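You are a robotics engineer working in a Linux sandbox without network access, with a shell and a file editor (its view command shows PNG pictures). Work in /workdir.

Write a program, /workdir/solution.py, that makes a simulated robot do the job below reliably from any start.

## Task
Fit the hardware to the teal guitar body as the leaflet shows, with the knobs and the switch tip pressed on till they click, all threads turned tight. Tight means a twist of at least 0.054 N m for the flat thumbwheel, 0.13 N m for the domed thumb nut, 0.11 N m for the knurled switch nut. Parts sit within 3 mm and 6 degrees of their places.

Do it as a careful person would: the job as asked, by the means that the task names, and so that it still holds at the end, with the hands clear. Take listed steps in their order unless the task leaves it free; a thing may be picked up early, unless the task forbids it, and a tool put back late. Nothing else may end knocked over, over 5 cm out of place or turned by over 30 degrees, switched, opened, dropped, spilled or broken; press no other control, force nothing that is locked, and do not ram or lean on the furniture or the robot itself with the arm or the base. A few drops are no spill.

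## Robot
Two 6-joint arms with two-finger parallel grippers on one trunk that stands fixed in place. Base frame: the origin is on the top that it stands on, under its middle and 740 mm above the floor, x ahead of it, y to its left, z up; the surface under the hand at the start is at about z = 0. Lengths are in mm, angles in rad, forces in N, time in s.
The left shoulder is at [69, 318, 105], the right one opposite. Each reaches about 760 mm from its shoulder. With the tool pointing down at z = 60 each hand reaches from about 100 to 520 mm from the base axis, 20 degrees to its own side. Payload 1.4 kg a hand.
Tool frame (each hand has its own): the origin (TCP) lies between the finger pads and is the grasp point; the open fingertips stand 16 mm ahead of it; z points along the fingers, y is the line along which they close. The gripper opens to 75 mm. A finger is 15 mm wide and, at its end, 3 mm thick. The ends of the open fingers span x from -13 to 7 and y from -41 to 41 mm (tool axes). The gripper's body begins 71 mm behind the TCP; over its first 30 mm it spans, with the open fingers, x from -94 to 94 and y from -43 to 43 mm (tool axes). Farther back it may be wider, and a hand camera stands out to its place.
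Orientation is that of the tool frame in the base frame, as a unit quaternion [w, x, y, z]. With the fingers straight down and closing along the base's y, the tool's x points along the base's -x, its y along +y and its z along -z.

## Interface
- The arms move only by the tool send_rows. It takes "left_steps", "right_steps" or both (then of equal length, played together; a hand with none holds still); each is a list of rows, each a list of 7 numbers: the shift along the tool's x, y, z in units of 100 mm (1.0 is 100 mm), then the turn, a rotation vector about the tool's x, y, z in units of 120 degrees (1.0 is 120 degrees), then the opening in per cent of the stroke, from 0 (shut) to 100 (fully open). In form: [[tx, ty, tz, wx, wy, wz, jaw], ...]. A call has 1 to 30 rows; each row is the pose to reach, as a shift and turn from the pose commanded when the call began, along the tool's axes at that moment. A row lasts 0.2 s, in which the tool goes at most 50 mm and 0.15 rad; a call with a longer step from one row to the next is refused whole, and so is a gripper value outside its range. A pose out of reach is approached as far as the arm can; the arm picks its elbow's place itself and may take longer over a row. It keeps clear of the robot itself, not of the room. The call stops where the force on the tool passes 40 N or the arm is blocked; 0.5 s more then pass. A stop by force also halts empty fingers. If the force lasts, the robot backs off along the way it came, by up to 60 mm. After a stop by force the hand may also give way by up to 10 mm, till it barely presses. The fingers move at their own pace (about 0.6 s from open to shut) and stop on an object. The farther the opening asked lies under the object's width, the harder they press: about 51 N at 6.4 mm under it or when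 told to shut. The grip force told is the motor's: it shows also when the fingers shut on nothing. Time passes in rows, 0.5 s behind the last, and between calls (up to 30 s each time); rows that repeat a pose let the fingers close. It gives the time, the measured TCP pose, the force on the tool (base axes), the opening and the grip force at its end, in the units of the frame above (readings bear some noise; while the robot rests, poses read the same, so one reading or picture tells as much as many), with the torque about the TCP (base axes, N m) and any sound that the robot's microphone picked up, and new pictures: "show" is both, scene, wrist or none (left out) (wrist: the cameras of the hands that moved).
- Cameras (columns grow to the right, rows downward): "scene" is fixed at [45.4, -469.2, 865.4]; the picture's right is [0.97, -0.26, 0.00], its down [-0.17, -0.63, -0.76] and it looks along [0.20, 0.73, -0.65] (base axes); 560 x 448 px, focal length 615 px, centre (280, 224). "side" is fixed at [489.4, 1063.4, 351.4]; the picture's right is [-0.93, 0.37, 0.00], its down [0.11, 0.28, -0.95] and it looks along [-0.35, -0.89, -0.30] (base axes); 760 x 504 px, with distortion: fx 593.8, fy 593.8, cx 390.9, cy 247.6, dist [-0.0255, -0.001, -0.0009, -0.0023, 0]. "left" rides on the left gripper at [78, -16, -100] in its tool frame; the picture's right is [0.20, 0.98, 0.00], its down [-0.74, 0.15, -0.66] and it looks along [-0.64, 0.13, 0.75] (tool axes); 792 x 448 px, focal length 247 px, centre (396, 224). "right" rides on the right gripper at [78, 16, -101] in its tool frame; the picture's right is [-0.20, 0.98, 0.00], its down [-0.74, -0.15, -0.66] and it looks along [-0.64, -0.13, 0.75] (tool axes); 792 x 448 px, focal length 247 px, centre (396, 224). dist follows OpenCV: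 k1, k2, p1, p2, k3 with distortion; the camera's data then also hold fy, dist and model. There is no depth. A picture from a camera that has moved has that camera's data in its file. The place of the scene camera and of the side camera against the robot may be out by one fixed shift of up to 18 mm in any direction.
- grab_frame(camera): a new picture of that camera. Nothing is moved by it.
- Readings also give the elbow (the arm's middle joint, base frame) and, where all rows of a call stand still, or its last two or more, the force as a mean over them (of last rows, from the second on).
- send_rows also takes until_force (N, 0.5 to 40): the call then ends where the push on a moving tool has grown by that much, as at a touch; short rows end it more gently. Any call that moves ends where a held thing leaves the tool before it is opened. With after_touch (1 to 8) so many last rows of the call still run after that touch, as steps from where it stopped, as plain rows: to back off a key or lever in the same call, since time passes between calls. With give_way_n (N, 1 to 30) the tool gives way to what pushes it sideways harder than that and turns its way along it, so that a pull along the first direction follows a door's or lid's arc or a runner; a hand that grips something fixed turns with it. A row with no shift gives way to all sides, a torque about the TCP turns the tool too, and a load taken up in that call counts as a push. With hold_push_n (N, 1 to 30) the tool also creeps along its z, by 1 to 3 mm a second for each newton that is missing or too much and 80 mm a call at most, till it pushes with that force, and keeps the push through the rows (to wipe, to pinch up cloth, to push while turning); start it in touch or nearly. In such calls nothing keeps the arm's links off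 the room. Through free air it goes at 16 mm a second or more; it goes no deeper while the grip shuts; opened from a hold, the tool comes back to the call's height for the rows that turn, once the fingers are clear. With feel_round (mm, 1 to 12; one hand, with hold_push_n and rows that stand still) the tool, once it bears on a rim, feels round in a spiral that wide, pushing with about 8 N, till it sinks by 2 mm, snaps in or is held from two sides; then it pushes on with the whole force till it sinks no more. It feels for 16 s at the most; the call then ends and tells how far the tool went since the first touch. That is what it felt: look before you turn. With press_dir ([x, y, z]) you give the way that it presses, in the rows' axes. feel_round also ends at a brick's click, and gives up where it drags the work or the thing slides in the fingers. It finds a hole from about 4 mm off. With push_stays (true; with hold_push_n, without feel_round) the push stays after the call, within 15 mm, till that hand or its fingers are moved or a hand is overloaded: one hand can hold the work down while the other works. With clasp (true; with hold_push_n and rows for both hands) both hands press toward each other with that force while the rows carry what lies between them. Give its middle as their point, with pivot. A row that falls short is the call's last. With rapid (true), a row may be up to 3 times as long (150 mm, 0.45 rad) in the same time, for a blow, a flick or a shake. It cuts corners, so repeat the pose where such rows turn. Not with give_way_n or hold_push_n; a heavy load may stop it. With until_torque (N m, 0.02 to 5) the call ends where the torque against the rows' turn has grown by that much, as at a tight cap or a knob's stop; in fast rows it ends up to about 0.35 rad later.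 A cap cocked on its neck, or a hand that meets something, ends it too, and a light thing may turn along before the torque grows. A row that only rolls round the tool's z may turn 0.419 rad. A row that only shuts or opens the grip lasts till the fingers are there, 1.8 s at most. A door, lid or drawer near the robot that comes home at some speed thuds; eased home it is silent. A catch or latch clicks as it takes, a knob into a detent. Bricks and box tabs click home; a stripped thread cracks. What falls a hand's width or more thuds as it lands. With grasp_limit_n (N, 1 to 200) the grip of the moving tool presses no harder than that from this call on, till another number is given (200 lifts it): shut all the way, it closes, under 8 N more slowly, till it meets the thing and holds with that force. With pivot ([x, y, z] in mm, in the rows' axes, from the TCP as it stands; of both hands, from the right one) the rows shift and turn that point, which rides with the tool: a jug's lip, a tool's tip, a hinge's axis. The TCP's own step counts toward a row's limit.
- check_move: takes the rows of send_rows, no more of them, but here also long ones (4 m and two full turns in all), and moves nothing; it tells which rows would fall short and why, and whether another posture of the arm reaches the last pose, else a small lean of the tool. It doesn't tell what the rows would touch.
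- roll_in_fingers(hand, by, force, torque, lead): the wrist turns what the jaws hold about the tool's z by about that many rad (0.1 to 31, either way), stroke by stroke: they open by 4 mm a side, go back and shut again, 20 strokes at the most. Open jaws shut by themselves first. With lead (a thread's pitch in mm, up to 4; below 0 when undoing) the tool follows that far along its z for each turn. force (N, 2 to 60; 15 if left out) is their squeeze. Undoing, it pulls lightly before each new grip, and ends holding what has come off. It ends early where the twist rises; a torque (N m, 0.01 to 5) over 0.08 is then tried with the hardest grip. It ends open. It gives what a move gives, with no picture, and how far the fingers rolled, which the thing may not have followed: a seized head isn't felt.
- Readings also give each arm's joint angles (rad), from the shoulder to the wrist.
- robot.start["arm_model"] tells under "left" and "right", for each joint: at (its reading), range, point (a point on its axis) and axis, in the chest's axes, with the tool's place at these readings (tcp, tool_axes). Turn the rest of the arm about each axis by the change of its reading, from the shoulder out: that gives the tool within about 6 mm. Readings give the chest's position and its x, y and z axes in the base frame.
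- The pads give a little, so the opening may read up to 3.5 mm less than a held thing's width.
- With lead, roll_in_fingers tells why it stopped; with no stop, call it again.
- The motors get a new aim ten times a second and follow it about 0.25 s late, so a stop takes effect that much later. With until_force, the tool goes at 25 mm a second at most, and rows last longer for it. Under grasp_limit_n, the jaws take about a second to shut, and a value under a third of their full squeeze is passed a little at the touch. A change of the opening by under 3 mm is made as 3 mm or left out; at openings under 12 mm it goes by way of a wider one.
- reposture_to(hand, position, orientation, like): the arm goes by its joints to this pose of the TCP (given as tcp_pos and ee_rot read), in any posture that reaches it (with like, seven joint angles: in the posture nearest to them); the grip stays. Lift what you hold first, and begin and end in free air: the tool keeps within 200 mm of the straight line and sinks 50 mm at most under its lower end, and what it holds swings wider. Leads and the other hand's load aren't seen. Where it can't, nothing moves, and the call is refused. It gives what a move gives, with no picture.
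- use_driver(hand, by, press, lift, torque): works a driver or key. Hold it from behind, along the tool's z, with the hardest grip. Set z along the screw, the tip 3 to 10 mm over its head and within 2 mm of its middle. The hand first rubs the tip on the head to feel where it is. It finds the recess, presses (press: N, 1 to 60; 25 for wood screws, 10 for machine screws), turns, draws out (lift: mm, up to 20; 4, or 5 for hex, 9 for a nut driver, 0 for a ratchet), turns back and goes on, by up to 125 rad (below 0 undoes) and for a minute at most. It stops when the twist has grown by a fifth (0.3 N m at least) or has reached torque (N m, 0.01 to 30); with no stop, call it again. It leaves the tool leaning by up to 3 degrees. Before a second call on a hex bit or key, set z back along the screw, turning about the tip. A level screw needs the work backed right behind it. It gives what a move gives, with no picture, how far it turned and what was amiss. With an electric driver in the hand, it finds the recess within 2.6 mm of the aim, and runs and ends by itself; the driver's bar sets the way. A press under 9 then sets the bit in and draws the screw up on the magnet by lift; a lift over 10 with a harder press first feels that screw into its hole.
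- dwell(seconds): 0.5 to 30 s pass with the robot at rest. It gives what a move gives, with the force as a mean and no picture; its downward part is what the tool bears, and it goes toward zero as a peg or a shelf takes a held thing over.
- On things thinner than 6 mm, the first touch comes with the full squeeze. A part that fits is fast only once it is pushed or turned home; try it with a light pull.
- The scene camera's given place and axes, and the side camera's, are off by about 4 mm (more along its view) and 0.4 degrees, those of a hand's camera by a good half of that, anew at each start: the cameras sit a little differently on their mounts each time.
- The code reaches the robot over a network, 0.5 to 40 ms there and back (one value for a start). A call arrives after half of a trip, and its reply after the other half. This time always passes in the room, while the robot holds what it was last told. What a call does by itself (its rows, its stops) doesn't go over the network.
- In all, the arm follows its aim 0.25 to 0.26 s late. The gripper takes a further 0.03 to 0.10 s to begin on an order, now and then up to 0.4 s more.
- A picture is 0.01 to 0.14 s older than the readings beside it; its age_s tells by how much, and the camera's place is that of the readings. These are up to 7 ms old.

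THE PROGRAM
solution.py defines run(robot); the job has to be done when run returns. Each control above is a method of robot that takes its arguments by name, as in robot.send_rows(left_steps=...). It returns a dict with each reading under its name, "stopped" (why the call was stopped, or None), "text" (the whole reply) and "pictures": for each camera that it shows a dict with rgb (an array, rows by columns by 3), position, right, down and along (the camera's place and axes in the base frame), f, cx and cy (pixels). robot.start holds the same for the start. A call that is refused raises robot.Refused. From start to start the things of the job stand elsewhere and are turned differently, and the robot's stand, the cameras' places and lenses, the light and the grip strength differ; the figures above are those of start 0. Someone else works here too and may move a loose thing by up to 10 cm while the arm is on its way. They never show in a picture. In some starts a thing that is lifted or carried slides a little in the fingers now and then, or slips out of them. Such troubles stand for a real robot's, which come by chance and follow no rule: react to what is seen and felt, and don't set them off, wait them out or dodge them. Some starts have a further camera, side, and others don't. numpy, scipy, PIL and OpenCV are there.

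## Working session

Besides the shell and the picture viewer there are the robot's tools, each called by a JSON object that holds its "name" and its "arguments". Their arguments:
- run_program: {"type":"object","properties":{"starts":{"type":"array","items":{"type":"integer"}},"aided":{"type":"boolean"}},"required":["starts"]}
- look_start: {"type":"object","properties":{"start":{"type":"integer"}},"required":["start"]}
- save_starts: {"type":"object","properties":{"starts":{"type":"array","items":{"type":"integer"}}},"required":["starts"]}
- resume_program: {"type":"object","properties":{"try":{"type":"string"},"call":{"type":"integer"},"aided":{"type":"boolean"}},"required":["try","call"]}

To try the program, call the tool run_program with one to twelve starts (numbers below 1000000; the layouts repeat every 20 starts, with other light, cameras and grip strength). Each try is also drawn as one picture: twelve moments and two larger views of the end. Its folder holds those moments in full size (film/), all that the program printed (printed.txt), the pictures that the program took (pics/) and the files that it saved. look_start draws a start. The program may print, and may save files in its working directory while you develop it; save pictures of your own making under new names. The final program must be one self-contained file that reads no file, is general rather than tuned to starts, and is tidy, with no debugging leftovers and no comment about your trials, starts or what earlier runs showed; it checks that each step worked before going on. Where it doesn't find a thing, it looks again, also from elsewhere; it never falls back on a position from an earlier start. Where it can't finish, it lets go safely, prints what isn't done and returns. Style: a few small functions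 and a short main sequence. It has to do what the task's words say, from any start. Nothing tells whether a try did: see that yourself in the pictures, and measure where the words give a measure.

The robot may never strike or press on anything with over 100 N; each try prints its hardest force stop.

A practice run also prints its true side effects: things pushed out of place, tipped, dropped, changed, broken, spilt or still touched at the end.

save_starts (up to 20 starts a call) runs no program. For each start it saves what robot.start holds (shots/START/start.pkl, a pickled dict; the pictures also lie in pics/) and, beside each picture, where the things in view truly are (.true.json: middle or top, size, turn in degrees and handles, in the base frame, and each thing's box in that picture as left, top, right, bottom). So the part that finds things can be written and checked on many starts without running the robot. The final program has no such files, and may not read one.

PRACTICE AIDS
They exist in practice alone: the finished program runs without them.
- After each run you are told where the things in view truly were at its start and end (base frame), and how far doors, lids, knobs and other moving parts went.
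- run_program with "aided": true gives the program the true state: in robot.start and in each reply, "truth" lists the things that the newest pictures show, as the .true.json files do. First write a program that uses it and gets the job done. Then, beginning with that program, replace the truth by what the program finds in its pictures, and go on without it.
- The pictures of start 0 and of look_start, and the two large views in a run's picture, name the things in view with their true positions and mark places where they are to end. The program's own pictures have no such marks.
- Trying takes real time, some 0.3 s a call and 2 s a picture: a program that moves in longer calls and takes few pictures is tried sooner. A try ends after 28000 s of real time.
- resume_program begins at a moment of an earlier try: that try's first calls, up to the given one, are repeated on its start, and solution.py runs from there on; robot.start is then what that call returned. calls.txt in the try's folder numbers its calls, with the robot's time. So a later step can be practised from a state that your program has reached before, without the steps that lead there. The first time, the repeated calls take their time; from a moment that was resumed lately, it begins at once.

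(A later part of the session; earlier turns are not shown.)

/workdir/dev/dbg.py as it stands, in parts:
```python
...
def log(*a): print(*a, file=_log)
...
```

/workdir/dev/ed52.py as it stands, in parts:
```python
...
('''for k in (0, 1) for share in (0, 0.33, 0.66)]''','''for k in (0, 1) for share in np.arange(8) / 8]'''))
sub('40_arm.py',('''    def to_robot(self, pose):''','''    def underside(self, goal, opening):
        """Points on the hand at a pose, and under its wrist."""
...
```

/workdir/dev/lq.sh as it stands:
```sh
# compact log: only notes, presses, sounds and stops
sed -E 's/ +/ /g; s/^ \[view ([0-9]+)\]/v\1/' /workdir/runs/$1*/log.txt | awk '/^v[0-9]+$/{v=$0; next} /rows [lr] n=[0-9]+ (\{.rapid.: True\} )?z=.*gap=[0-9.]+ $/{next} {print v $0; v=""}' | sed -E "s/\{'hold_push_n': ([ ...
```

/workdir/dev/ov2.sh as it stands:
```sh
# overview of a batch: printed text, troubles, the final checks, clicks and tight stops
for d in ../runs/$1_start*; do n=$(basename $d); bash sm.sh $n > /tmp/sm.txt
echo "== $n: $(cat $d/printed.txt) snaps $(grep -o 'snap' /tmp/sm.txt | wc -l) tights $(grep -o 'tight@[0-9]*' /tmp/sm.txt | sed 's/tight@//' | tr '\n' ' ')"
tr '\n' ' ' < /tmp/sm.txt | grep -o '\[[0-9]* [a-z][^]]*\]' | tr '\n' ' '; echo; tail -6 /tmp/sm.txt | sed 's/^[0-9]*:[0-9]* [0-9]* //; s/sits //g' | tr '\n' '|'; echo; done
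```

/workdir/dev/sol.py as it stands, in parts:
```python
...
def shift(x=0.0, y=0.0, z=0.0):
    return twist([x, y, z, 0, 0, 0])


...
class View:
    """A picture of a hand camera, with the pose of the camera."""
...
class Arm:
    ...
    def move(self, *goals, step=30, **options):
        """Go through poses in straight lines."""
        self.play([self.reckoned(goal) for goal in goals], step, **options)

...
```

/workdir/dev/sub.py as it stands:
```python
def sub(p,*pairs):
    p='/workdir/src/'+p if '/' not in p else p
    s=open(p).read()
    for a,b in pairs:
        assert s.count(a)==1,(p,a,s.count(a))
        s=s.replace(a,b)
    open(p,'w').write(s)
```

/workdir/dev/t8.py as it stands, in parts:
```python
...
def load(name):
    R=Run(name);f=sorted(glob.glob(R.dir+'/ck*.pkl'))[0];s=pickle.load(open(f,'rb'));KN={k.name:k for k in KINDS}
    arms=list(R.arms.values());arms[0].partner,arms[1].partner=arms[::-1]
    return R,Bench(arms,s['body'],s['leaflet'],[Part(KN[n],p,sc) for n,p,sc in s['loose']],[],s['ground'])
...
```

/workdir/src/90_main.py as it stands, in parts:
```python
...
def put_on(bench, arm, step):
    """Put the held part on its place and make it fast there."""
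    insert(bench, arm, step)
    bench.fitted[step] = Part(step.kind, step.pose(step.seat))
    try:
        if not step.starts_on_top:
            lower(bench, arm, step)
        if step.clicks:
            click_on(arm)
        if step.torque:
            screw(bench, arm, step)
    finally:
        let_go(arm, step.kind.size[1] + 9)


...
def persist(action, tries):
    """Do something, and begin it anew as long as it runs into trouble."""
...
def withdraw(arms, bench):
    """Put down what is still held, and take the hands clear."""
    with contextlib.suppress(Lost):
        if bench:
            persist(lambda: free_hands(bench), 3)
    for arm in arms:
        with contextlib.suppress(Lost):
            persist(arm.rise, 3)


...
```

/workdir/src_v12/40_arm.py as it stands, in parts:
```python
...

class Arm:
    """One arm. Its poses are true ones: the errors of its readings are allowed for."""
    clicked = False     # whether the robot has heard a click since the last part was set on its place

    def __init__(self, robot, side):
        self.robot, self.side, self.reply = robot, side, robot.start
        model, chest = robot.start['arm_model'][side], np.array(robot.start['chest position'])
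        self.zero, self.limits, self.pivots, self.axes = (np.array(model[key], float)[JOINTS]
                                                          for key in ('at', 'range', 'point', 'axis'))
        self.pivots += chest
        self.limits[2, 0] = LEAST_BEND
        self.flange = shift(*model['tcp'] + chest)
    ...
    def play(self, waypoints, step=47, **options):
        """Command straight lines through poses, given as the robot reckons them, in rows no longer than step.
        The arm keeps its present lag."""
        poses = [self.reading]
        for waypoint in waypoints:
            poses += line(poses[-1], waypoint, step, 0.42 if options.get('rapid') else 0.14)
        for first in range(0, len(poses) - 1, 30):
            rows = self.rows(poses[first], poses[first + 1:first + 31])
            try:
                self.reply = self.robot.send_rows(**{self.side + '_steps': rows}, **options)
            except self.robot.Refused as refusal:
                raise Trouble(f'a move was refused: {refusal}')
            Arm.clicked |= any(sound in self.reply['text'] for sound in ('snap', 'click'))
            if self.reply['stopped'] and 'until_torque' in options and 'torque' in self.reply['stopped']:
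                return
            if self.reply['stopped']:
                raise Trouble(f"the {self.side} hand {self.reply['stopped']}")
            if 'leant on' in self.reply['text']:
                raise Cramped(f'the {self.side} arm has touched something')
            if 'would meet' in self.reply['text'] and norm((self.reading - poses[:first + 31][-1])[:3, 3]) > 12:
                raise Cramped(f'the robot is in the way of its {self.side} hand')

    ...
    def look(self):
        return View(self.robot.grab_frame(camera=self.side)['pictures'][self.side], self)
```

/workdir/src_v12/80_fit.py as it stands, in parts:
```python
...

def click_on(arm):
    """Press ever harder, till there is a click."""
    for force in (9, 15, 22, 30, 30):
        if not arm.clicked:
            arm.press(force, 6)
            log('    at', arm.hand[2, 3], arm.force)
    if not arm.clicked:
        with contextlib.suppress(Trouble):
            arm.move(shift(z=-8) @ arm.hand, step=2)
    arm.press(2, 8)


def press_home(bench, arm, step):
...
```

```bash
cd /workdir/dev; bash ov2.sh 058; grep -c "leant on" ../runs/058_*/log.txt | tr '\n' ' '; grep -n "force" ../runs/058_start446/log.txt | cut -c1-250 | head
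```

```text
== 058_start440:  snaps 5 tights 1085 1091 2056 2061 2059 
[255 the ring is no longer where it was] [401 the left hand stopped in row 4 (left hand): the held thing l] 
jack plate l0 0.92@-11.5 |gold pickup l0 0.90@-14.9 |black pickup l0 0.83@-14.2 |ring l0 0.93@-0.2 |ring l0 0.95@-0.3 |bridge l0 0.85@10.0|
== 058_start441:  snaps 5 tights 1092 1088 2057 2065 2067 

jack plate l0 0.96@-12.0 |gold pickup l0 0.85@-14.0 |black pickup r0 0.84@-12.8 |ring l0 0.97@0.4 |ring r0 0.96@0.1 |bridge l0 0.86@9.6|
== 058_start442:  snaps 5 tights 1088 1092 2056 2088 2086 
[742 the orange knob is no longer where it was] 
jack plate r0 0.94@-10.9 |gold pickup r0 0.87@-11.2 |black pickup r0 0.79@-11.4 |ring r0 0.94@1.8 |ring r0 0.94@1.1 |bridge r0 0.82@8.9|
== 058_start443:  snaps 5 tights 1082 1088 2065 2051 2055 

jack plate l0 0.94@-11.1 |gold pickup l0 0.92@-14.6 |black pickup r0 0.79@-13.7 |ring l0 0.96@0.4 |ring r0 0.97@0.7 |bridge l0 0.86@8.8|
== 058_start446:  snaps 5 tights 1084 1092 2055 2062 2079 
[212 the washer is no longer where it was] [238 the right hand stopped in row 3 (right hand): the force on t] [828 the orange knob is not home] [888 the orange knob is not home] 
jack plate r0 0.93@-11.6 |gold pickup r0 0.86@-15.3 |black pickup r0 0.81@-11.9 |ring r0 0.92@1.5 |ring r0 0.96@0.8 |bridge r0 0.83@7.4|
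== 058_start447:  snaps 5 tights 1090 1089 2052 2057 2081 
[132 the washer is no longer where it was] [295 the left hand stopped in row 4 (left hand): the held thing l] [782 the orange knob is not home] 
jack plate r0 0.96@-12.0 |gold pickup r0 0.91@-12.2 |black pickup r0 0.85@-12.4 |ring r0 0.94@1.1 |ring r0 0.96@0.5 |bridge r0 0.83@8.5|
== 058_start449:  snaps 5 tights 1085 1092 2059 2077 2073 
[55 the jack plate is no longer where it was] 
jack plate r0 0.94@-11.4 |gold pickup r0 0.87@-10.7 |black pickup r0 0.80@-12.7 |ring r0 0.95@1.8 |ring r0 0.97@1.2 |bridge r0 0.83@13.6|
== 058_start452:  snaps 5 tights 1084 1086 2055 2062 2070 
[387 the switch nut slid in the fingers] [497 the bridge is no longer where it was] [517 the right hand stopped in row 4 (right hand): the held thing] 
jack plate r0 0.94@-11.5 |gold pickup r0 0.88@-11.4 |black pickup r0 0.80@-11.9 |ring r0 0.95@0.9 |ring r0 0.97@0.9 |bridge r0 0.88@6.2|
== 058_start453:  snaps 5 tights 1084 1086 2056 2063 2067 
[282 the thumbwheel slid in the fingers] [529 the left hand stopped in row 3 (left hand): the held thing l] 
jack plate l0 0.94@-11.1 |gold pickup l0 0.88@-13.3 |black pickup r0 0.86@-14.0 |ring l0 0.96@0.2 |ring r0 0.97@0.3 |bridge l0 0.85@8.9|
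== 058_start454:  snaps 5 tights 1079 1089 2063 2057 2080 
[172 the washer is no longer where it was] 
jack plate r0 0.94@-11.1 |gold pickup r0 0.88@-11.6 |black pickup r0 0.79@-11.9 |ring r0 0.95@1.4 |ring r0 0.96@0.9 |bridge r0 0.78@10.1|
== 058_start457:  snaps 5 tights 1084 1085 2055 2061 2078 
[320 the ring is no longer where it was] 
jack plate r0 0.94@-11.5 |gold pickup r0 0.87@-11.2 |black pickup r0 0.80@-13.1 |ring r0 0.95@1.5 |ring r0 0.97@0.5 |bridge r0 0.83@6.8|
== 058_start458:  snaps 5 tights 1084 1102 2063 2063 2067 
[117 the black pickup is no longer where it was] 
jack plate r0 0.95@-11.2 |gold pickup r0 0.90@-14.1 |black pickup r0 0.84@-12.8 |ring r0 0.94@0.6 |ring r0 0.96@0.8 |bridge r0 0.85@8.5|
../runs/058_start440/log.txt:0 ../runs/058_start441/log.txt:0 ../runs/058_start442/log.txt:0 ../runs/058_start443/log.txt:0 ../runs/058_start446/log.txt:0 ../runs/058_start447/log.txt:0 ../runs/058_start449/log.txt:0 ../runs/058_start452/log.txt:0 ../runs/058_start453/log.txt:0 ../runs/058_start454/log.txt:0 ../runs/058_start457/log.txt:0 ../runs/058_start458/log.txt:0 565:  #369 t=409.2 rows r n=3 {'hold_push_n': 5} z=58.9 Fz=0.5 gap=30.7 stopped in row 3 (right hand): the force on the tool passed its limit at 40 N (the readings are from after the stop)
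568:TROUBLE the right hand stopped in row 3 (right hand): the force on the tool passed its limit at 40 N (the readings are from after the stop); the commanded pose is now the measured one
```

```bash
cd /workdir/dev; tail -22 ../runs/058_start449/log.txt | cut -c1-200; echo; sed -n 535,600p ../runs/058_start446/log.txt | cut -c1-200; echo; bash sm.sh 058_start453 | cut -c1-400
```

```text
 [-12.71 -11.81  -5.93  -6.2   -3.44  -1.65   1.68]]
CHECKPOINT 1297 6 ring 
    arm right 0
  #1298 t=1606.6 rows r n=2  z=125.4 Fz=-2.6 gap=27.4 
  [view 269]
    body [ 343.34 -134.26   45.      0.02    0.01    0.13] edges 355 sup 0.96
    sits [[ 0.95  0.95  0.95  0.83  0.67  0.67]
 [ 1.28  1.52  1.75  7.98 15.71 16.13]]
CHECKPOINT 1299 7 ring 
    arm right 0
  #1300 t=1607.7 rows r n=2  z=124.5 Fz=0.9 gap=27.4 
  [view 270]
    body [ 343.31 -134.4    44.38   -0.11   -0.11    0.33] edges 325 sup 0.96
    sits [[ 0.97  0.97  0.97  0.9   0.78  0.75]
 [ 0.74  0.94  1.17  2.47  9.04 15.24]]
CHECKPOINT 1301 10 bridge 
    arm right 0
  #1302 t=1609.1 rows r n=3  z=122.2 Fz=-2.7 gap=27.4 
  [view 271]
    body [ 343.48 -134.77   44.97   -0.3     0.18   -0.08] edges 305 sup 0.95
    sits [[ 0.83  0.83  0.83  0.83  0.79  0.42  0.41  0.38]
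 [ 6.65  8.13 10.96 13.55 16.3  20.25 22.29 24.85]]

  [view 102]
    part [149.94   4.56   5.68   0.    -0.   179.9 ] like 0.89
    landed True [0.48 0.06]
  #354 t=393.8 rows r n=1  z=20.1 Fz=4.1 gap=31.4 
  #355 t=394.8 rows r n=2  z=47.3 Fz=-1.0 gap=31.4 
  [view 103]
    held [-0.48  0.   -0.06] [ -0.01   0.17  -0.06   0.47   0.   180.  ] like 0.89 sup 1.00
CHECKPOINT 356 3 washer held
    ease 0.30824756198962433 288
  #357 t=396.3 rows r n=4  z=127.0 Fz=-1.4 gap=31.4 
  #358 t=400.5 rows r n=18  z=127.0 Fz=-2.8 gap=31.4 
  [view 104]
    body [ 354.3  -144.91   44.17   -0.13   -0.01   -1.01] edges 399 sup 0.87
    held [-0.01  0.17 -0.06] [ -0.01   0.22  -0.06   0.47   0.   180.  ] like 0.95 sup 0.97
  #360 t=401.6 rows r n=2  z=98.3 Fz=0.5 gap=31.4 
  #361 t=402.6 rows r n=2  z=90.3 Fz=-0.6 gap=31.2 
  #362 t=403.9 rows r n=4  z=81.7 Fz=1.5 gap=31.2 
  [view 105]
    body [ 354.41 -143.28   44.39   -0.23   -0.14   -0.81] edges 300 sup 0.88
    held [-0.01  0.22 -0.06] [  0.03   0.27  -0.06   0.47   0.   180.  ] like 0.90 sup 0.95
  #364 t=405.3 rows r n=4  z=74.5 Fz=0.5 gap=31.2 
  [view 106]
    body [ 354.49 -143.24   45.06   -0.15   -0.13   -0.88] edges 278 sup 0.87
    held [-0.01  0.22 -0.06] [  0.03   0.27  -0.06   0.47   0.   180.  ] like 0.89 sup 0.93
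  #366 t=406.6 rows r n=3  z=73.7 Fz=0.9 gap=31.2 
    off [ 0.13 -0.29  0.14  0.07 -0.2   0.1 ]
  #367 t=407.9 rows r n=4 {'hold_push_n': 4} z=61.8 Fz=0.5 gap=31.2 
  [view 107]
    body [ 354.16 -143.03   44.71   -0.1    -0.01   -0.85] edges 258 sup 0.85
    AT [0. 0.] [0.01 0.82 3.64]
  #369 t=409.2 rows r n=3 {'hold_push_n': 5} z=58.9 Fz=0.5 gap=30.7 stopped in row 3 (right hand): the force on the tool passed its limit at 40 N (the readings are from after the stop)
  #370 t=410.1 rows r n=1  z=58.5 Fz=0.2 gap=42.7 
  #371 t=410.9 rows r n=1  z=86.2 Fz=-2.1 gap=42.7 
TROUBLE the right hand stopped in row 3 (right hand): the force on the tool passed its limit at 40 N (the readings are from after the stop); the commanded pose is now the measured one
    arm right 0
  #372 t=411.8 rows r n=1  z=121.5 Fz=-2.5 gap=42.7 
  #373 t=415.1 rows r n=14  z=128.2 Fz=0.1 gap=42.7 
  [view 108]
    body [ 354.08 -145.09   44.08   -0.41    0.19   -1.11] edges 383 sup 0.88
    sits [[ 0.84  0.85  0.85  0.64  0.38  0.34]
 [-0.76 -0.29  2.33  6.9  10.32 12.05]]
CHECKPOINT 374 4 thumbwheel 
    arm right 0
  #375 t=416.2 rows r n=1  z=128.3 Fz=-0.2 gap=34.6 
  #376 t=417.2 rows l n=1  z=129.1 Fz=0.6 gap=34.6 
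  cpu 0.9
  #377 t=418.8 rows r n=1  z=128.3 Fz=-0.7 gap=34.6 
  cpu 0.9
  #378 t=420.8 rows r n=3  z=125.0 Fz=1.5 gap=34.6 
  #380 t=422.2 rows l n=4  z=124.8 Fz=0.1 gap=34.6 
  #381 t=423.9 rows l n=6  z=55.1 Fz=0.1 gap=34.6 
  [view 109]
    spot [284.31 338.2    1.2   -0.     0.01  11.81] score 0.78 moved [-0.6  0.4] 0
  #383 t=425.1 rows l n=3  z=35.0 Fz=1.3 gap=34.6 
  #384 t=425.9 rows l n=1  z=28.2 Fz=0.2 gap=34.6 
  #385 t=426.6 rows l n=1  z=23.4 Fz=1.0 gap=34.6 
  #386 t=428.1 rows l n=5 {'hold_push_n': 3} z=17.8 Fz=5.1 gap=34.6 
  [view 110]
    part [285.34 337.85   2.52  -0.     0.    11.95] like 0.57
    landed True [-0.52  1.07]
  #388 t=429.1 rows l n=1  z=17.8 Fz=3.5 gap=19.7 
  #389 t=430.1 rows l n=2  z=48.2 Fz=-1.7 gap=19.7 
  #392 t=431.6 rows l n=4  z=124.1 Fz=-1.0 gap=19.7 
  #393 t=435.6 rows l n=17  z=125.8 Fz=-1.5 gap=19.7 
  #394 t=436.9 rows l n=4  z=25.9 Fz=1.3 gap=19.7 
  #395 t=438.6 rows l n=6 {'hold_push_n': 5} z=13.6 Fz=4.5 gap=19.7 


41:68 0 jack plate l0 . AT(0.2 -0.3 -0.4) AT(-1.3 -0.3 -0.5) AT(-0.5 0.3 -7.5) sits 0.97@-12.6 
83:118 1 gold pickup l0 . AT(0.1 0.3 -8.7) sits 0.95@-12.1 
108:151 2 black pickup r0 . . AT(-0.1 2.2 -1.0) AT(-1.6 0.0 -0.9) AT(-1.0 1.1 -0.9) AT(0.6 0.8 -6.6) sits 0.87@-12.1 
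165:247 3 washer r0 . . AT(1.8 0.4 10.8) AT(1.0 1.8 10.9) AT(1.4 0.7 10.8) AT(0.2 0.7 4.4) sits 0.82@-0.7 
219:329 4 thumbwheel l0 . AT(0.0 0.5 17.6) tight@1084 sits 0.75@2.5 
271:396 5 thumbwheel l0 . [282 the thumbwheel slid in the fingers] l0 . AT(-0.2 0.3 15.4) tight@1086 sits 0.72@2.3 
342:492 6 ring l0 . AT(-0.0 0.8 2.1) sits 0.94@1.5 
366:522 7 ring r0 . . AT(0.2 1.2 4.1) sits 0.97@0.6 
397:581 8 switch nut r12.0 . . AT(-0.1 1.1 10.0) pull(9.61>9.62) tight@2056 sits 0.89@5.0 
485:708 9 tailpiece l0 . . AT(-0.8 0.7 12.7) sits 0.83@1.2 
519:767 10 bridge l0 . [529 the left hand stopped in row 3 (left hand): the held thing l] v184 dropped [(0, 503.0, 418.0, 2.0, 0.96), (0, 501.0, 419.0, 2.0, 0.96), (0, 502.0, 418.0, 2.0, 0.9 l0 . AT(0.1 1.1 13.6) sits 0.83@7.4 
555:824 11 switch tip r0 . . AT(0.1 0.1 24.4) snap sits 0.68@16.1 
597:1882 12 domed nut l0 . AT(0.2 0.1 20.6) pull(19.88>19.92) tight@2063 sits 0.87@15.4 
670:1974 13 domed nut l0 . AT(0.4 -0.2 21.0) pull(20.22>20.24) tight@2067 sits 0.80@15.5 
748:2070 14 orange knob l0 . AT(0.5 -0.4 4.9) snap sits 0.94@1.8 
781:2109 15 orange knob l0 . AT(-0.4 0.2 2.7) snap sits 0.94@1.2 
808:2141 16 black knob l0 . AT(-0.2 -0.2 6.1) snap sits 0.89@1.6 
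841:2176 17 black knob l0 . AT(0.0 0.2 4.8) snap sits 0.89@1.4 
871:2209 0 jack plate l0 sits 0.94@-11.1 
876:2212 1 gold pickup l0 sits 0.88@-13.3 
881:2214 2 black pickup r0 sits 0.86@-14.0 
886:2217 6 ring l0 sits 0.96@0.2 
891:2220 7 ring r0 sits 0.97@0.3 
896:2223 10 bridge l0 sits 0.85@8.9
```

```bash
cd /workdir/dev; awk '/CHECKPOINT 824/,/CHECKPOINT 1882/' ../runs/058_start453/log.txt | grep -v "^  cpu" | cut -c1-160 | head -60; grep -h "set down" ../runs/058_*/log.txt | awk '{gsub(/\[/,""); print int($3/20+0.5)*20, int($4/20+0.5)*20}' | sort | uniq -c; for d in ../runs/058_*; do python3 - $d <<'E'
import re,sys
L=open(sys.argv[1]+'/log.txt').read();n=[(int(a),float(b)) for a,b in re.findall(r'#(\d+) t=([\d.]+)',L)]
print(sys.argv[1][-3:],[(q[0]-p[0],round(q[1]-p[1])) for p,q in zip(n,n[1:]) if q[0]-p[0]>15])
E
done
```

```text
CHECKPOINT 824 11 switch tip 
    arm right 0
  #825 t=980.7 rows r n=1  z=123.7 Fz=-1.2 gap=24.4 
  #826 t=981.9 rows l n=1  z=126.8 Fz=1.5 gap=22.9 
  #827 t=984.2 rows l n=9  z=126.4 Fz=-1.5 gap=22.9 
  #829 t=985.1 rows l n=1  z=126.2 Fz=-1.0 gap=22.9 
  #830 t=989.5 rows r n=1  z=123.7 Fz=-0.1 gap=24.4 
  #1827 t=1078.4 rows l n=11  z=131.9 Fz=0.0 gap=22.9 
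  #1828 t=1080.3 rows l n=7  z=63.7 Fz=-0.2 gap=22.9 
  [view 193]
    spot [108.28 192.5    2.29   0.01  -0.01 -35.41] score 0.95 moved [ 0.49 -1.93] 0
  #1830 t=1081.2 rows l n=1  z=55.4 Fz=1.7 gap=22.9 
  #1831 t=1082.1 rows l n=2  z=46.2 Fz=0.0 gap=22.9 
  #1832 t=1083.1 rows l n=2  z=35.4 Fz=-0.4 gap=22.9 
  #1833 t=1084.6 rows l n=5 {'hold_push_n': 3} z=34.5 Fz=3.3 gap=22.9 
  [view 194]
    part [107.33 191.74   4.24   0.    -0.   -35.41] like 0.84
    landed True [-0.99  0.58]
  #1835 t=1085.7 rows l n=1  z=34.1 Fz=2.0 gap=8.9 
  #1836 t=1086.7 rows l n=2  z=59.9 Fz=-1.5 gap=8.9 
  #1841 t=1089.3 rows l n=4  z=128.6 Fz=-1.5 gap=8.9 
  #1842 t=1092.0 rows l n=11  z=128.9 Fz=0.4 gap=8.9 
  #1843 t=1093.4 rows l n=4  z=40.3 Fz=0.7 gap=8.9 
  #1844 t=1095.1 rows l n=6 {'hold_push_n': 5} z=31.5 Fz=3.4 gap=8.9 
    set down [ 169.59   19.31    5.31    0.01   -0.56 -120.2 ]
  #1845 t=1096.1 rows l n=1  z=29.7 Fz=3.2 gap=20.0 
  #1846 t=1096.9 rows l n=1  z=54.3 Fz=-0.8 gap=20.0 
  #1847 t=1097.6 rows r n=1  z=123.8 Fz=0.2 gap=24.4 
  #1848 t=1098.6 rows l n=2  z=122.2 Fz=-0.6 gap=20.0 
  #1849 t=1104.0 rows l n=24  z=129.1 Fz=-1.0 gap=20.0 
  #1851 t=1106.7 rows r n=10  z=126.4 Fz=-2.3 gap=24.4 
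  #1852 t=1108.4 rows r n=6  z=57.0 Fz=-0.4 gap=24.4 
  [view 195]
    spot [170.58  21.47   2.35   0.01  -0.01  -0.06] score 0.96 moved [1.   2.16] 0
  #1854 t=1109.5 rows r n=2  z=45.6 Fz=-0.2 gap=24.4 
  #1855 t=1110.4 rows r n=2  z=36.1 Fz=0.5 gap=24.4 
  #1856 t=1111.3 rows r n=2  z=22.7 Fz=1.7 gap=24.4 
  #1857 t=1112.9 rows r n=5 {'hold_push_n': 3} z=18.4 Fz=3.5 gap=24.4 
  [view 196]
    part [ 169.6    21.78    2.1     0.      0.   -120.2 ] like 0.96
    landed True [-0.88  0.16]
  #1859 t=1113.9 rows r n=1  z=18.5 Fz=2.9 gap=8.9 
  #1860 t=1114.9 rows r n=2  z=46.5 Fz=-0.2 gap=8.9 
  [view 197]
    held [ 0.88  0.   -0.04] [  0.87  -0.01  -0.04   0.13   0.   180.  ] like 0.95 sup 1.00
CHECKPOINT 1861 11 switch tip held
    ease 0.1854492970938939 108
  #1862 t=1116.6 rows r n=4  z=122.6 Fz=-1.9 gap=8.9 
  #1863 t=1121.3 rows r n=20  z=135.6 Fz=2.7 gap=8.9 
  [view 198]
    body [355.1   50.93  42.41  -0.26  -0.12  -2.76] edges 270 sup 0.91
    held [ 0.87 -0.01 -0.04] [  0.77  -0.    -0.04   0.13   0.   180.  ] like 0.98 sup 1.00
  #1865 t=1122.3 rows r n=1  z=119.3 Fz=-3.4 gap=8.9 
  #1866 t=1123.3 rows r n=2  z=113.3 Fz=0.1 gap=8.9 
  #1867 t=1124.6 rows r n=4  z=95.7 Fz=1.3 gap=8.9 
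  [view 199]
    body [354.32  50.98  42.44  -0.35  -0.21  -2.59] edges 227 sup 0.84
    held [ 0.77 -0.   -0.04] [  0.48   0.02  -0.04   0.13   0.   180.  ] like 0.69 sup 0.86
  #1869 t=1126.1 rows r n=4  z=97.5 Fz=1.4 gap=8.9 
  [view 200]
      5 100 -60
      1 100 -80
      1 100 80
      6 120 -20
      3 120 -40
      2 120 -80
      5 120 40
      4 120 60
      3 120 80
      2 140 -20
      1 140 -40
     30 140 0
      3 140 20
      3 140 40
      2 140 60
     24 160 0
      3 160 20
      2 160 40
      1 180 0
      1 180 20
      4 180 40
      2 220 60
      1 300 140
      2 300 460
      1 340 220
      3 340 380
440 [(17, 2), (41, 7)]
441 [(17, 2), (22, 4), (16, 2), (113, 9)]
442 [(129, 13)]
443 [(28, 4), (17, 2), (43, 7), (17, 2), (42, 7)]
446 []
447 []
449 []
452 [(16, 1), (43, 6)]
453 [(997, 89)]
454 []
457 []
458 [(22, 2)]
```

```bash
cd /workdir/dev; for d in ../runs/04[89]_* ../runs/05[0-5]_*; do [ -f $d/log.txt ] && python3 - $d <<'E'
import re,sys
L=open(sys.argv[1]+'/log.txt').read();n=[(int(a),float(b)) for a,b in re.findall(r'#(\d+) t=([\d.]+)',L)]
x=[(q[0]-p[0]) for p,q in zip(n,n[1:]) if q[0]-p[0]>100]
s=int(sys.argv[1].split('start')[-1])
if x or s%20==13: print(sys.argv[1][8:],s%20,x)
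E
done; grep "^switch tip" ../runs/*_start{213,313,333,413,433,453}/log.txt | cut -c1-100
```

```text
048_start200 0 [103]
048_start202 2 [123]
048_start204 4 [132]
048_start208 8 [106]
050_start213 13 [1318, 1328, 1331, 1324, 1290]
050_start215 15 [551]
050_start222 2 [115]
050_start228 8 [106]
051_start213 13 []
052_start213 13 []
053_start302 2 [138]
053_start312 12 [108, 128]
053_start313 13 [1556]
053_start315 15 [536]
053_start333 13 [1564]
054_start402 2 [139]
054_start413 13 [1557]
054_start415 15 [278]
055_start421 1 [107]
055_start424 4 [127]
055_start428 8 [101]
055_start433 13 [1411]
../runs/050_start213/log.txt:switch tip [107.71 194.05  -0.04   0.     0.   -34.97] 0.82742285372929
../runs/053_start313/log.txt:switch tip [108.98 193.49  -0.07   0.     0.   -36.16] 0.91770223340555
../runs/053_start333/log.txt:switch tip [106.73 193.68  -0.06   0.     0.   -35.72] 0.91450119511445
../runs/054_start413/log.txt:switch tip [106.9  194.36  -0.08   0.     0.   -36.48] 0.91824762151642
../runs/056_start413/log.txt:switch tip [106.21 194.01  -0.07   0.     0.   -36.42] 0.88840529894499
../runs/057_start413/log.txt:switch tip [106.71 194.44  -0.08   0.     0.   -36.25] 0.89611868339404
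../runs/055_start433/log.txt:switch tip [108.12 193.64  -0.06   0.     0.   -35.89] 0.91808679473514
../runs/055_start433/log.txt:switch tip [142.54 637.82  -0.18   0.     0.   177.32] 0.65634331725823
../runs/055_start433/log.txt:switch tip [126.49 640.81  -0.06   0.     0.   177.35] 0.66679186455961
../runs/056_start433/log.txt:switch tip [107.21 194.24  -0.05   0.     0.   -36.31] 0.89354612471151
../runs/057_start433/log.txt:switch tip [108.51 192.72  -0.05   0.     0.   -36.14] 0.92680238347568
../runs/058_start453/log.txt:switch tip [107.79 194.44  -0.06   0.     0.   -35.41] 0.90099965032319
```

```bash
cd /workdir/dev; bash sm.sh 058_start446 | grep "knob" | cut -c1-300;  bash sm.sh 058_start447 | grep "knob" | cut -c1-300; awk '/CHECKPOINT [0-9]* 14 orange knob held/,/CHECKPOINT [0-9]* 15 orange/' ../runs/058_start446/log.txt | grep -v "^  cpu\|view\|held\|body" | cut -c1-170 | tail -50
```

```text
785:1192 14 orange knob l0 . AT(1.2 -0.8 12.9) AT(0.0 -0.0 4.8) sits 0.94@2.7 [828 the orange knob is not home] l0 sits 0.96@2.8 snap sits 0.95@1.7 
853:1262 15 orange knob l0 . AT(0.3 -0.1 3.8) sits 0.92@2.8 [888 the orange knob is not home] l0 sits 0.97@2.8 snap sits 0.96@1.6 
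908:1321 16 black knob l0 . AT(-0.5 -0.0 14.0) AT(-0.0 0.0 14.1) AT(0.9 -0.2 14.0) AT(0.5 -0.0 13.6) AT(-0.3 0.8 13.9) AT(0.6 -1.8 13.9) AT(-0.7 -0.5 4.7) snap sits 0.89@0.9 
987:1411 17 black knob l0 . AT(-0.6 -1.4 13.2) AT(0.6 0.7 6.6) snap sits 0.88@2.1 
706:1149 14 orange knob l0 . AT(-0.3 -1.7 12.4) AT(-0.2 0.3 4.2) snap sits 0.96@1.1 
747:1194 15 orange knob l0 . AT(0.1 -0.3 6.2) sits 0.95@2.4 [782 the orange knob is not home] l0 sits 0.98@3.4 snap sits 0.97@1.6 
802:1254 16 black knob l0 . AT(-0.1 -0.1 3.4) snap sits 0.89@1.2 
833:1290 17 black knob l0 . AT(-0.4 -0.2 4.9) snap sits 0.92@1.0 
    AT [0. 0.] [ 0.04 -0.04  4.8 ]
  #1229 t=1495.3 rows l n=3 {'hold_push_n': 5} z=56.6 Fz=4.1 gap=22.3 
    at [0.56 0.11 2.66]
  #1230 t=1497.0 rows l n=6 {'hold_push_n': 9} z=55.8 Fz=7.7 gap=22.3 
    at 46.825784048652444 [ 0.2 -1.7  7.7]
  #1231 t=1498.7 rows l n=6 {'hold_push_n': 15} z=54.8 Fz=10.6 gap=22.3 
    at 46.57958033401685 [-0.1  2.4 10.6]
  #1232 t=1500.4 rows l n=6 {'hold_push_n': 22} z=53.3 Fz=18.2 gap=22.3 
    at 46.383981172741734 [ 0.8  2.2 18.2]
  #1233 t=1502.2 rows l n=6 {'hold_push_n': 30} z=51.9 Fz=26.0 gap=22.3 
    at 44.591553446637974 [ 1.2  3.9 26. ]
  #1234 t=1503.9 rows l n=6 {'hold_push_n': 30} z=47.2 Fz=27.4 gap=22.3 
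    at 40.55565726517551 [ 1.2  5.7 27.4]
  #1235 t=1505.2 rows l n=4  z=46.1 Fz=30.8 gap=22.4 
  #1236 t=1507.3 rows l n=8 {'hold_push_n': 2} z=54.2 Fz=12.9 gap=22.3 
  #1237 t=1508.3 rows l n=1  z=52.9 Fz=13.7 gap=32.5 
  #1238 t=1509.0 rows l n=1  z=54.0 Fz=0.4 gap=32.5 
    sits [[ 0.94  0.94  0.68  0.64  0.28  0.19]
 [ 2.45  2.7   6.79  7.19 11.   13.08]]
TROUBLE the orange knob is not home
    arm left 0
  #1240 t=1510.3 rows l n=2  z=100.8 Fz=-3.5 gap=32.3 
  #1241 t=1513.9 rows l n=15  z=122.7 Fz=-2.9 gap=32.3 
    sits [[ 0.95  0.96  0.96  0.65  0.28  0.3 ]
 [ 2.33  2.59  2.83  7.11 11.44 15.96]]
  #1243 t=1515.4 rows l n=1  z=118.5 Fz=0.2 gap=0.0 
  #1245 t=1516.2 rows l n=1  z=114.9 Fz=-2.1 gap=0.0 
  #1246 t=1517.2 rows l n=2  z=99.5 Fz=-0.7 gap=0.0 
  #1247 t=1518.6 rows l n=4  z=91.5 Fz=-1.1 gap=0.0 
  #1249 t=1520.0 rows l n=4  z=87.7 Fz=1.2 gap=0.0 
  #1251 t=1521.2 rows l n=3  z=84.0 Fz=-2.0 gap=0.0 
    off [-1.64 -0.08 -1.42  0.19  0.08 -0.15]
  #1252 t=1523.5 rows l n=9 {'hold_push_n': 8} z=73.8 Fz=5.3 gap=0.0 
  #1253 t=1525.2 rows l n=6 {'hold_push_n': 9} z=73.1 Fz=7.3 gap=0.0 
    at 65.03660327252905 [ 1.  -0.8  7.3]
  #1254 t=1527.0 rows l n=6 {'hold_push_n': 15} z=71.4 Fz=11.4 gap=0.0 
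    at 63.47843792473128 [ 0.2  1.  11.4]
  #1255 t=1528.7 rows l n=6 {'hold_push_n': 22} z=70.3 Fz=17.5 gap=0.0 
    at 63.65553088320134 [-0.6  2.4 17.5]
  #1256 t=1530.4 rows l n=6 {'hold_push_n': 30} z=68.6 Fz=25.6 gap=0.0 
    at 62.08159020010778 [-1.9  4.7 25.6]
  #1257 t=1532.1 rows l n=6 {'hold_push_n': 30} z=63.9 Fz=28.2 gap=0.0 
    at 57.18863889693494 [-2.6  6.2 28.2]
  #1258 t=1533.4 rows l n=4  z=61.9 Fz=29.8 gap=0.0 heard: snap
  #1259 t=1535.5 rows l n=8 {'hold_push_n': 2} z=70.0 Fz=13.1 gap=0.0 
  #1260 t=1536.3 rows l n=1  z=70.0 Fz=13.8 gap=0.0 
  #1261 t=1537.0 rows l n=1  z=70.8 Fz=0.9 gap=0.0 
    sits [[ 0.95  0.95  0.45  0.41  0.41  0.41]
 [ 1.54  1.73  6.49  8.14 11.79 12.34]]
CHECKPOINT 1262 15 orange knob 
```

```bash
cd /workdir/runs; python3 - <<'E'
import glob,re,collections
for f in sorted(glob.glob('053_*/log.txt')+glob.glob('05[458]_*/log.txt')):
    L=open(f).read().split('\n');out=[];step='';prev='';nh=0
    for l in L:
        if l.startswith('CHECKPOINT'): step=l.split()[2]
        if 'not home' in l: out.append('NH')
        if 'heard: snap' in l or 'heard: click' in l:
            m=re.search(r"hold_push_n': (\d+)",l);F=re.search(r'Fz=(\S+)',l)[1]
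            out.append('%s:%s%s/%s'%(step,l.split()[3],m[1] if m else 'mv' if 'n=1 ' not in l else 'open',F))
    print(f[:12],' '.join(out))
E
```

```text
053_start302 11:r15/13.0 14:l30/25.2 15:l22/17.6 16:l22/18.5 17:l30/26.4
053_start307 11:r15/11.8 14:l22/17.1 15:l30/25.8 16:l22/18.3 17:l22/18.5
053_start309 11:r15/12.3 14:l30/24.3 15:l22/18.1 16:l15/13.3 17:l22/18.6
053_start311 11:l9/6.5 14:l22/20.4 15:l22/20.1 16:l15/13.9 17:l30/28.4
053_start312 11:r9/7.7
053_start313 11:r9/6.3 14:l15/15.2 15:l15/14.9 16:l15/14.3 17:l15/14.4
053_start314 11:r9/7.8 14:l30/23.9 15:l22/19.5 16:l30/25.4 17:l15/12.6
053_start315 11:l15/12.3 14:l22/21.0 15:l15/14.5 16:l22/21.2 17:l22/20.3
053_start317 11:r15/12.8
053_start318 11:r15/11.9 14:l22/16.3 15:l22/17.3 16:l22/18.6 17:l22/18.3
053_start332 11:r15/12.0 14:l15/10.6 15:l22/19.1 16:l30/25.8 17:l22/18.5
053_start333 11:r15/9.9 14:l15/14.9 15:l22/21.8 16:l15/13.2 17:l30/28.0
054_start402 11:r15/12.8 14:l22/16.9 15:l15/12.1 16:l22/17.2 17:l15/11.7
054_start405 11:l22/16.1 14:l30/27.2 15:l15/13.9 16:l22/20.9 17:l22/20.4
054_start407 11:r5/4.3 14:l15/10.4 NH 15:l30/24.6 16:l30/25.7 NH 17:l30/25.9
054_start409 11:r15/15.2 14:l30/25.7 15:l15/12.8 16:l30/26.6 17:l15/11.7
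054_start412 11:r15/12.5 14:l15/12.3 15:l22/18.5 16:l15/13.2 17:l30/25.3
054_start413 11:r9/8.9 14:l22/20.0 15:l15/14.1 16:l15/14.2 17:l22/21.3
054_start414 11:r15/13.4 14:l30/23.3 15:l15/11.4 16:l30/25.4 17:l30/26.5
054_start415 11:l15/10.9 14:l15/18.9 15:l22/21.0 16:l15/14.7 17:l30/28.8
054_start416 11:r9/7.0 14:l30/27.4 15:l15/15.1 16:l30/28.1 17:l22/20.8
054_start417 11:r9/6.9 14:l30/25.4 15:l22/17.3 16:l30/26.5 17:l22/20.0
054_start418 11:r15/14.1 14:l15/12.1 15:l30/25.5 15:lopen/10.4 16:l15/12.7 17:l22/18.4
054_start419 11:l15/11.5 14:l30/29.0 15:l22/22.0 16:l15/15.3 17:l15/14.4
055_start420 11:r15/7.9 14:l22/20.7 15:l30/28.2 16:l15/12.8 17:l30/27.0
055_start421 11:r5/4.4 14:l15/15.1 15:l22/20.0 16:l30/26.8 17:l22/19.3
055_start423 11:r15/9.8 14:l22/20.4 15:l15/14.8 16:l22/20.9 17:l22/19.2
055_start424 11:r5/5.5 14:l30/24.4 15:l22/18.6 16:l30/27.8 17:l22/20.6
055_start425 11:r15/12.6 14:l22/20.6 15:l15/12.8 16:l15/14.6 17:l30/27.8
055_start426 11:r15/12.2 14:l22/19.0 15:l2/12.3 16:l30/26.0 17:l15/12.4
055_start428 11:r5/4.0 14:l15/13.3 15:l15/15.1 16:l15/13.8 17:l22/20.6
055_start430 11:r15/11.0 14:l30/27.4 15:l15/14.3 16:l22/21.7 17:l15/15.1
055_start431 11:l9/5.7 14:l15/15.5 15:l22/19.6 16:l15/15.3 17:l15/14.4
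055_start432 11:r9/6.2 14:l22/17.9 15:l30/24.7 16:l22/18.4 17:l30/26.0
055_start433 11:r15/8.5 14:l15/14.7 15:l15/13.5 16:l15/14.8 17:l15/14.6
055_start437 11:r15/12.1 14:l22/17.4 NH 15:l30/24.5 16:l22/16.3 17:l30/27.6
058_start440 11:r9/7.3 14:l30/27.3 15:l22/19.9 16:l15/13.3 17:l15/13.8
058_start441 11:r15/13.1 14:l30/25.3 15:l30/27.3 16:l30/27.2 17:l30/27.1
058_start442 11:r9/7.5 14:l30/24.9 15:l22/18.5 16:l22/18.6 17:l15/13.0
058_start443 11:r9/8.3 14:l15/13.8 15:l22/21.3 16:l15/14.4 17:l15/14.1
058_start446 11:r9/8.1 NH 14:lmv/29.8 NH 15:l22/16.3 16:l22/20.3 17:l15/12.2
058_start447 11:r15/11.6 14:l30/24.1 NH 15:l22/17.4 16:l22/17.9 17:l15/12.3
058_start449 11:r9/7.9 14:l22/15.8 15:l15/12.7 16:l22/19.8 17:l22/18.8
058_start452 11:r5/5.6 14:l30/24.4 15:l15/12.3 16:l15/11.6 17:l30/27.7
058_start453 11:r15/10.6 14:l30/27.5 15:l15/13.8 16:l22/21.4 17:l15/15.2
058_start454 11:r9/6.5 14:l15/8.8 15:lopen/1.3 16:l15/13.4 17:l30/26.2
058_start457 11:r9/7.3 14:l15/12.8 15:l15/11.0 16:l15/12.4 17:l30/27.3
058_start458 11:r5/5.0 14:l15/10.9 15:l22/16.0 16:l15/12.7 17:l30/26.4
```

```bash
cd /workdir/runs; grep -ho "heard: [a-z, ]*" 05[3458]_*/log.txt | sort | uniq -c; cd ../dev; cat > /tmp/ed.py <<'E'
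from sub import sub
sub('80_fit.py',
("def click_on(arm):\n","def click_on(arm, shoves):\n"),
("""    if not arm.clicked:
        with contextlib.suppress(Trouble):
            arm.move(shift(z=-8) @ arm.hand, step=2)
""","""    with contextlib.suppress(Trouble):
        for _ in range(shoves):
            if not arm.clicked:
                arm.move(shift(z=-8) @ arm.hand, step=2)
"""),
("""    if step.clicks:
        click_on(arm)
""","""    if step.clicks:
        click_on(arm, shoves=3)
"""))
sub('90_main.py',("            click_on(arm)\n","            click_on(arm, shoves=1)\n"))
E
PYTHONPATH=.:$PYTHONPATH python3 /tmp/ed.py; grep -n "click_on" ../src/*.py; cat ../runs/058_start446/calls.txt | sed -n '1250,1262p' | cut -c1-200; ls ../runs/058_start446 | grep -v "^v\|^ck"
```

```text
      2 heard: pop
    228 heard: snap
      5 heard: snap 
      5 heard: thud 
../src/80_fit.py:132:def click_on(arm, shoves):
../src/80_fit.py:157:        click_on(arm, shoves=3)
../src/90_main.py:13:            click_on(arm, shoves=1)
1250 1520.0 s grab_frame
1251 1521.2 s send_rows
1252 1523.5 s send_rows
1253 1525.2 s send_rows
1254 1527.0 s send_rows
1255 1528.7 s send_rows
1256 1530.4 s send_rows
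1257 1532.1 s send_rows
1258 1533.4 s send_rows
1259 1535.5 s send_rows
1260 1536.3 s send_rows
1261 1537.0 s send_rows
1262 1537.0 s grab_frame
cal.pkl
calls.txt
film
film.png
log.txt
pics
printed.txt
solution.py
start.pkl
```

View /workdir/runs/058_start446/film.png

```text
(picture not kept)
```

```bash
cd /workdir/runs; grep -n -B9 -A22 "heard: pop" 05[3458]_*/log.txt | grep -v "view\|cpu" | cut -c1-170
```

```text
054_start418/log.txt-1765-    at [-0.23 -0.8   2.1 ]
054_start418/log.txt-1766-  #1200 t=1509.6 rows l n=6 {'hold_push_n': 9} z=60.3 Fz=7.6 gap=22.3 
054_start418/log.txt-1767-    at 46.006550634971326 [-0.7  0.6  7.6]
054_start418/log.txt-1768-  #1201 t=1511.3 rows l n=6 {'hold_push_n': 15} z=59.6 Fz=12.9 gap=22.3 
054_start418/log.txt-1769-    at 45.1454976382556 [ 2.1 -1.2 12.9]
054_start418/log.txt-1770-  #1202 t=1513.0 rows l n=6 {'hold_push_n': 22} z=58.5 Fz=18.0 gap=22.3 
054_start418/log.txt-1771-    at 43.89347397379999 [ 0.4  2.8 18. ]
054_start418/log.txt-1772-  #1203 t=1514.8 rows l n=6 {'hold_push_n': 30} z=56.7 Fz=25.5 gap=22.4 heard: snap
054_start418/log.txt-1773-    at 42.76426986350522 [ 0.7  4.1 25.5]
054_start418/log.txt:1774:  #1204 t=1516.9 rows l n=8 {'hold_push_n': 2} z=58.0 Fz=11.2 gap=22.4 heard: pop
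054_start418/log.txt-1775-  #1205 t=1517.8 rows l n=1  z=58.3 Fz=10.4 gap=32.4 heard: snap
054_start418/log.txt-1776-  #1206 t=1518.6 rows l n=1  z=62.8 Fz=-0.9 gap=32.4 
054_start418/log.txt-1778-    body [ 342.31 -140.37   43.41    0.4    -0.23   -0.99] edges 107 sup 0.86
054_start418/log.txt-1779-    sits [[ 0.97  0.92  0.56  0.32  0.27  0.29]
054_start418/log.txt-1780- [-0.09  2.5   4.74  9.46 10.33 14.67]]
054_start418/log.txt-1781-CHECKPOINT 1207 16 black knob 
054_start418/log.txt-1782-    arm left 0
054_start418/log.txt-1783-  #1208 t=1519.7 rows l n=2  z=114.7 Fz=1.3 gap=32.4 
054_start418/log.txt-1784-  #1209 t=1521.1 rows l n=1  z=114.5 Fz=-0.6 gap=37.4 
054_start418/log.txt-1785-  #1211 t=1523.5 rows l n=9  z=124.2 Fz=0.5 gap=37.4 
054_start418/log.txt-1786-  #1212 t=1525.2 rows l n=6  z=54.1 Fz=0.7 gap=37.4 
054_start418/log.txt-1788-    spot [336.38 278.47   2.57   0.01  -0.01  -0.07] score 0.93 moved [-3.98 -3.15] 0
054_start418/log.txt-1789-  #1214 t=1526.3 rows l n=2  z=44.5 Fz=0.0 gap=37.4 
054_start418/log.txt-1790-  #1215 t=1527.2 rows l n=2  z=35.3 Fz=0.5 gap=37.4 
054_start418/log.txt-1791-  #1216 t=1528.3 rows l n=3  z=22.2 Fz=-0.2 gap=37.4 
054_start418/log.txt-1792-  #1217 t=1529.8 rows l n=5 {'hold_push_n': 3} z=15.9 Fz=3.9 gap=37.4 
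054_start418/log.txt-1794-    part [336.21 278.36   1.84   0.     0.   -32.1 ] like 0.89
054_start418/log.txt-1795-    landed True [0.64 0.07]
054_start418/log.txt-1796-  #1219 t=1530.9 rows l n=1  z=15.7 Fz=4.1 gap=22.2 
--
058_start449/log.txt-1826-    AT [0. 0.] [-0.62 -0.18  4.46]
058_start449/log.txt-1827-  #1246 t=1550.9 rows l n=3 {'hold_push_n': 5} z=64.9 Fz=4.1 gap=22.4 
058_start449/log.txt-1828-    at [-1.36 -0.8   2.76]
058_start449/log.txt-1829-  #1247 t=1552.7 rows l n=6 {'hold_push_n': 9} z=64.4 Fz=7.8 gap=22.4 
058_start449/log.txt-1830-    at 45.83765096537388 [ 1.5 -2.2  7.8]
058_start449/log.txt-1831-  #1248 t=1554.4 rows l n=6 {'hold_push_n': 15} z=63.3 Fz=12.2 gap=22.4 
058_start449/log.txt-1832-    at 44.95494021833068 [ 0.9 -0.1 12.2]
058_start449/log.txt-1833-  #1249 t=1556.1 rows l n=6 {'hold_push_n': 22} z=61.9 Fz=19.8 gap=22.4 heard: snap
058_start449/log.txt-1834-    at 43.29316443834045 [ 1.6  0.3 19.8]
058_start449/log.txt:1835:  #1250 t=1558.2 rows l n=8 {'hold_push_n': 2} z=62.9 Fz=7.4 gap=22.4 heard: pop
058_start449/log.txt-1836-  #1251 t=1559.6 rows l n=1  z=65.5 Fz=1.1 gap=32.3 
058_start449/log.txt-1837-  #1252 t=1560.3 rows l n=1  z=73.3 Fz=-2.2 gap=32.3 
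058_start449/log.txt-1839-    body [ 341.06 -135.71   43.03    0.16    0.03   -0.45] edges 95 sup 0.88
058_start449/log.txt-1840-    sits [[ 0.91  0.91  0.88  0.56  0.27  0.22]
058_start449/log.txt-1841- [ 1.93  2.11  3.71  6.62 11.58 12.62]]
058_start449/log.txt-1842-CHECKPOINT 1253 17 black knob 
058_start449/log.txt-1843-    arm left 0
058_start449/log.txt-1844-  #1254 t=1561.5 rows l n=2  z=124.5 Fz=0.1 gap=32.3 
058_start449/log.txt-1845-  #1255 t=1562.4 rows l n=1  z=124.5 Fz=-1.0 gap=37.3 
058_start449/log.txt-1846-  #1257 t=1564.7 rows l n=8  z=126.1 Fz=0.9 gap=37.3 
058_start449/log.txt-1847-  #1258 t=1566.4 rows l n=6  z=57.8 Fz=0.0 gap=37.3 
058_start449/log.txt-1849-    spot [381.54 223.91  -1.54   0.02  -0.01 -93.22] score 0.93 moved [-0.64 -3.59] 0
058_start449/log.txt-1850-  #1260 t=1567.4 rows l n=2  z=44.5 Fz=0.3 gap=37.3 
058_start449/log.txt-1851-  #1261 t=1568.3 rows l n=2  z=35.6 Fz=1.4 gap=37.3 
058_start449/log.txt-1852-  #1262 t=1569.5 rows l n=3  z=23.9 Fz=0.5 gap=37.3 
058_start449/log.txt-1853-  #1263 t=1571.0 rows l n=5 {'hold_push_n': 3} z=16.0 Fz=4.0 gap=37.3 
058_start449/log.txt-1855-    part [381.2  221.36  -1.64   0.    -0.   -93.24] like 0.89
058_start449/log.txt-1856-    landed True [-0.43  1.88]
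058_start449/log.txt-1857-  #1265 t=1572.0 rows l n=1  z=15.9 Fz=3.5 gap=22.8 
```

```bash
cd /workdir/runs; grep -n "heard:.*pop" */log.txt | cut -c1-220; echo; grep -ho "heard: [^|]*" */log.txt | sort | uniq -c | sort -rn | head -20
```

```text
054_start418/log.txt:1774:  #1204 t=1516.9 rows l n=8 {'hold_push_n': 2} z=58.0 Fz=11.2 gap=22.4 heard: pop
058_start449/log.txt:1835:  #1250 t=1558.2 rows l n=8 {'hold_push_n': 2} z=62.9 Fz=7.4 gap=22.4 heard: pop

    482 heard: snap
     54 heard: thud
      8 heard: thud 
      5 heard: snap 
      2 heard: pop
      1 heard: thud, thud
```

```bash
cd /workdir/dev; cat > /tmp/ed.py <<'E'
from sub import sub
sub('40_arm.py',
("    clicked = False     # whether the robot has heard a click since the last part was set on its place\n",
 "    clicked = False     # whether the last part that was set on its place has clicked home, and not popped out again\n"),
("""            Arm.clicked |= any(sound in self.reply['text'] for sound in ('snap', 'click'))
""","""            listen(self.reply)
"""),
("""class Arm:
""","""def listen(reply):
    for sound in re.findall('snap|click|pop', reply['text'].partition('heard:')[2]):
        Arm.clicked = sound != 'pop'


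class Arm:
"""),
("""        return View(self.robot.grab_frame(camera=self.side)['pictures'][self.side], self)
""","""        reply = self.robot.grab_frame(camera=self.side)
        listen(reply)
        return View(reply['pictures'][self.side], self)
"""))
sub('90_main.py',
("""    for arm in arms:
        with contextlib.suppress(Lost):
            persist(arm.rise, 3)
""","""    for move in [arm.rise for arm in arms] + [arm.park for arm in arms]:
        with contextlib.suppress(Lost):
            persist(move, 3)
"""))
E
PYTHONPATH=.:$PYTHONPATH python3 /tmp/ed.py
python3 - <<'E'
import pickle,glob
s=pickle.load(open('../runs/058_start449/start.pkl','rb'));print(s.keys());print(s['text'][:1500])
E
grep -n "heard" ../runs/058_start449/log.txt | head -3; grep -l "heard" ../runs/*/*.txt | grep -v log.txt | head; python3 - <<'E'
import pickle,glob
for f in glob.glob('/workdir/runs/00*/log.pkl')[:6]:
    try:
        L=pickle.load(open(f,'rb'))
        for x in L:
            for y in (x if isinstance(x,(tuple,list)) else [x]):
                if isinstance(y,dict) and 'text' in y and 'tcp' not in y['text']: print(f,y.keys(),repr(y['text'][:300]));raise StopIteration
    except StopIteration: pass
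E
```

```text
dict_keys(['stopped', 'text', 'time_s', 'left_tcp_pos', 'left_ee_rot', 'left_contact_force', 'left_wrist_torque', 'left_finger_gap', 'left_grasp_force', 'left_joint angles', 'left_elbow', 'right_tcp_pos', 'right_ee_rot', 'right_contact_force', 'right_wrist_torque', 'right_finger_gap', 'right_grasp_force', 'right_joint angles', 'right_elbow', 'chest position', 'chest axes', 'arm_model', 'pictures'])
time_s: 0.0
left_tcp_pos: [397.3, 297.2, 113.8]
left_ee_rot: [-0.011, 0.0, 1.0, -0.001]
left_contact_force: [0.4, -0.7, 0.3]
left_wrist_torque: [-0.04, -0.03, -0.01]
left_finger_gap: 74.9
left_grasp_force: 0.0
left_joint angles: [0.007, 0.449, 0.0, 1.321, 1.395, 1.569, 0.007]
left_elbow: [194.9, 299.0, 343.1]
right_tcp_pos: [397.9, -297.2, 120.7]
right_ee_rot: [-0.015, 0.0, 1.0, 0.002]
right_contact_force: [-0.1, -0.2, 0.6]
right_wrist_torque: [0.0, 0.02, 0.01]
right_finger_gap: 74.9
right_grasp_force: 0.1
right_joint angles: [0.007, 0.461, 0.0, 1.278, 1.433, 1.567, 0.005]
right_elbow: [197.0, -298.9, 341.1]
chest position: [-0.2, 0.1, 105.2]
chest axes: [[1.0, 0.0, 0.0], [0.0, 1.0, 0.0], [0.0, 0.0, 1.0]]
1293:  #907 t=1113.0 rows r n=6 {'hold_push_n': 9} z=73.3 Fz=7.9 gap=8.6 heard: snap
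1721:  #1182 t=1482.1 rows l n=6 {'hold_push_n': 22} z=64.7 Fz=15.8 gap=22.1 heard: snap
1776:  #1215 t=1518.8 rows l n=6 {'hold_push_n': 15} z=63.3 Fz=12.7 gap=22.4 heard: snap
/workdir/runs/003_start0/log.pkl dict_keys(['stopped', 'text', 'taken', 'truth', 'pictures']) 'taken'
/workdir/runs/004_start0/log.pkl dict_keys(['stopped', 'text', 'taken', 'pictures']) 'taken'
```

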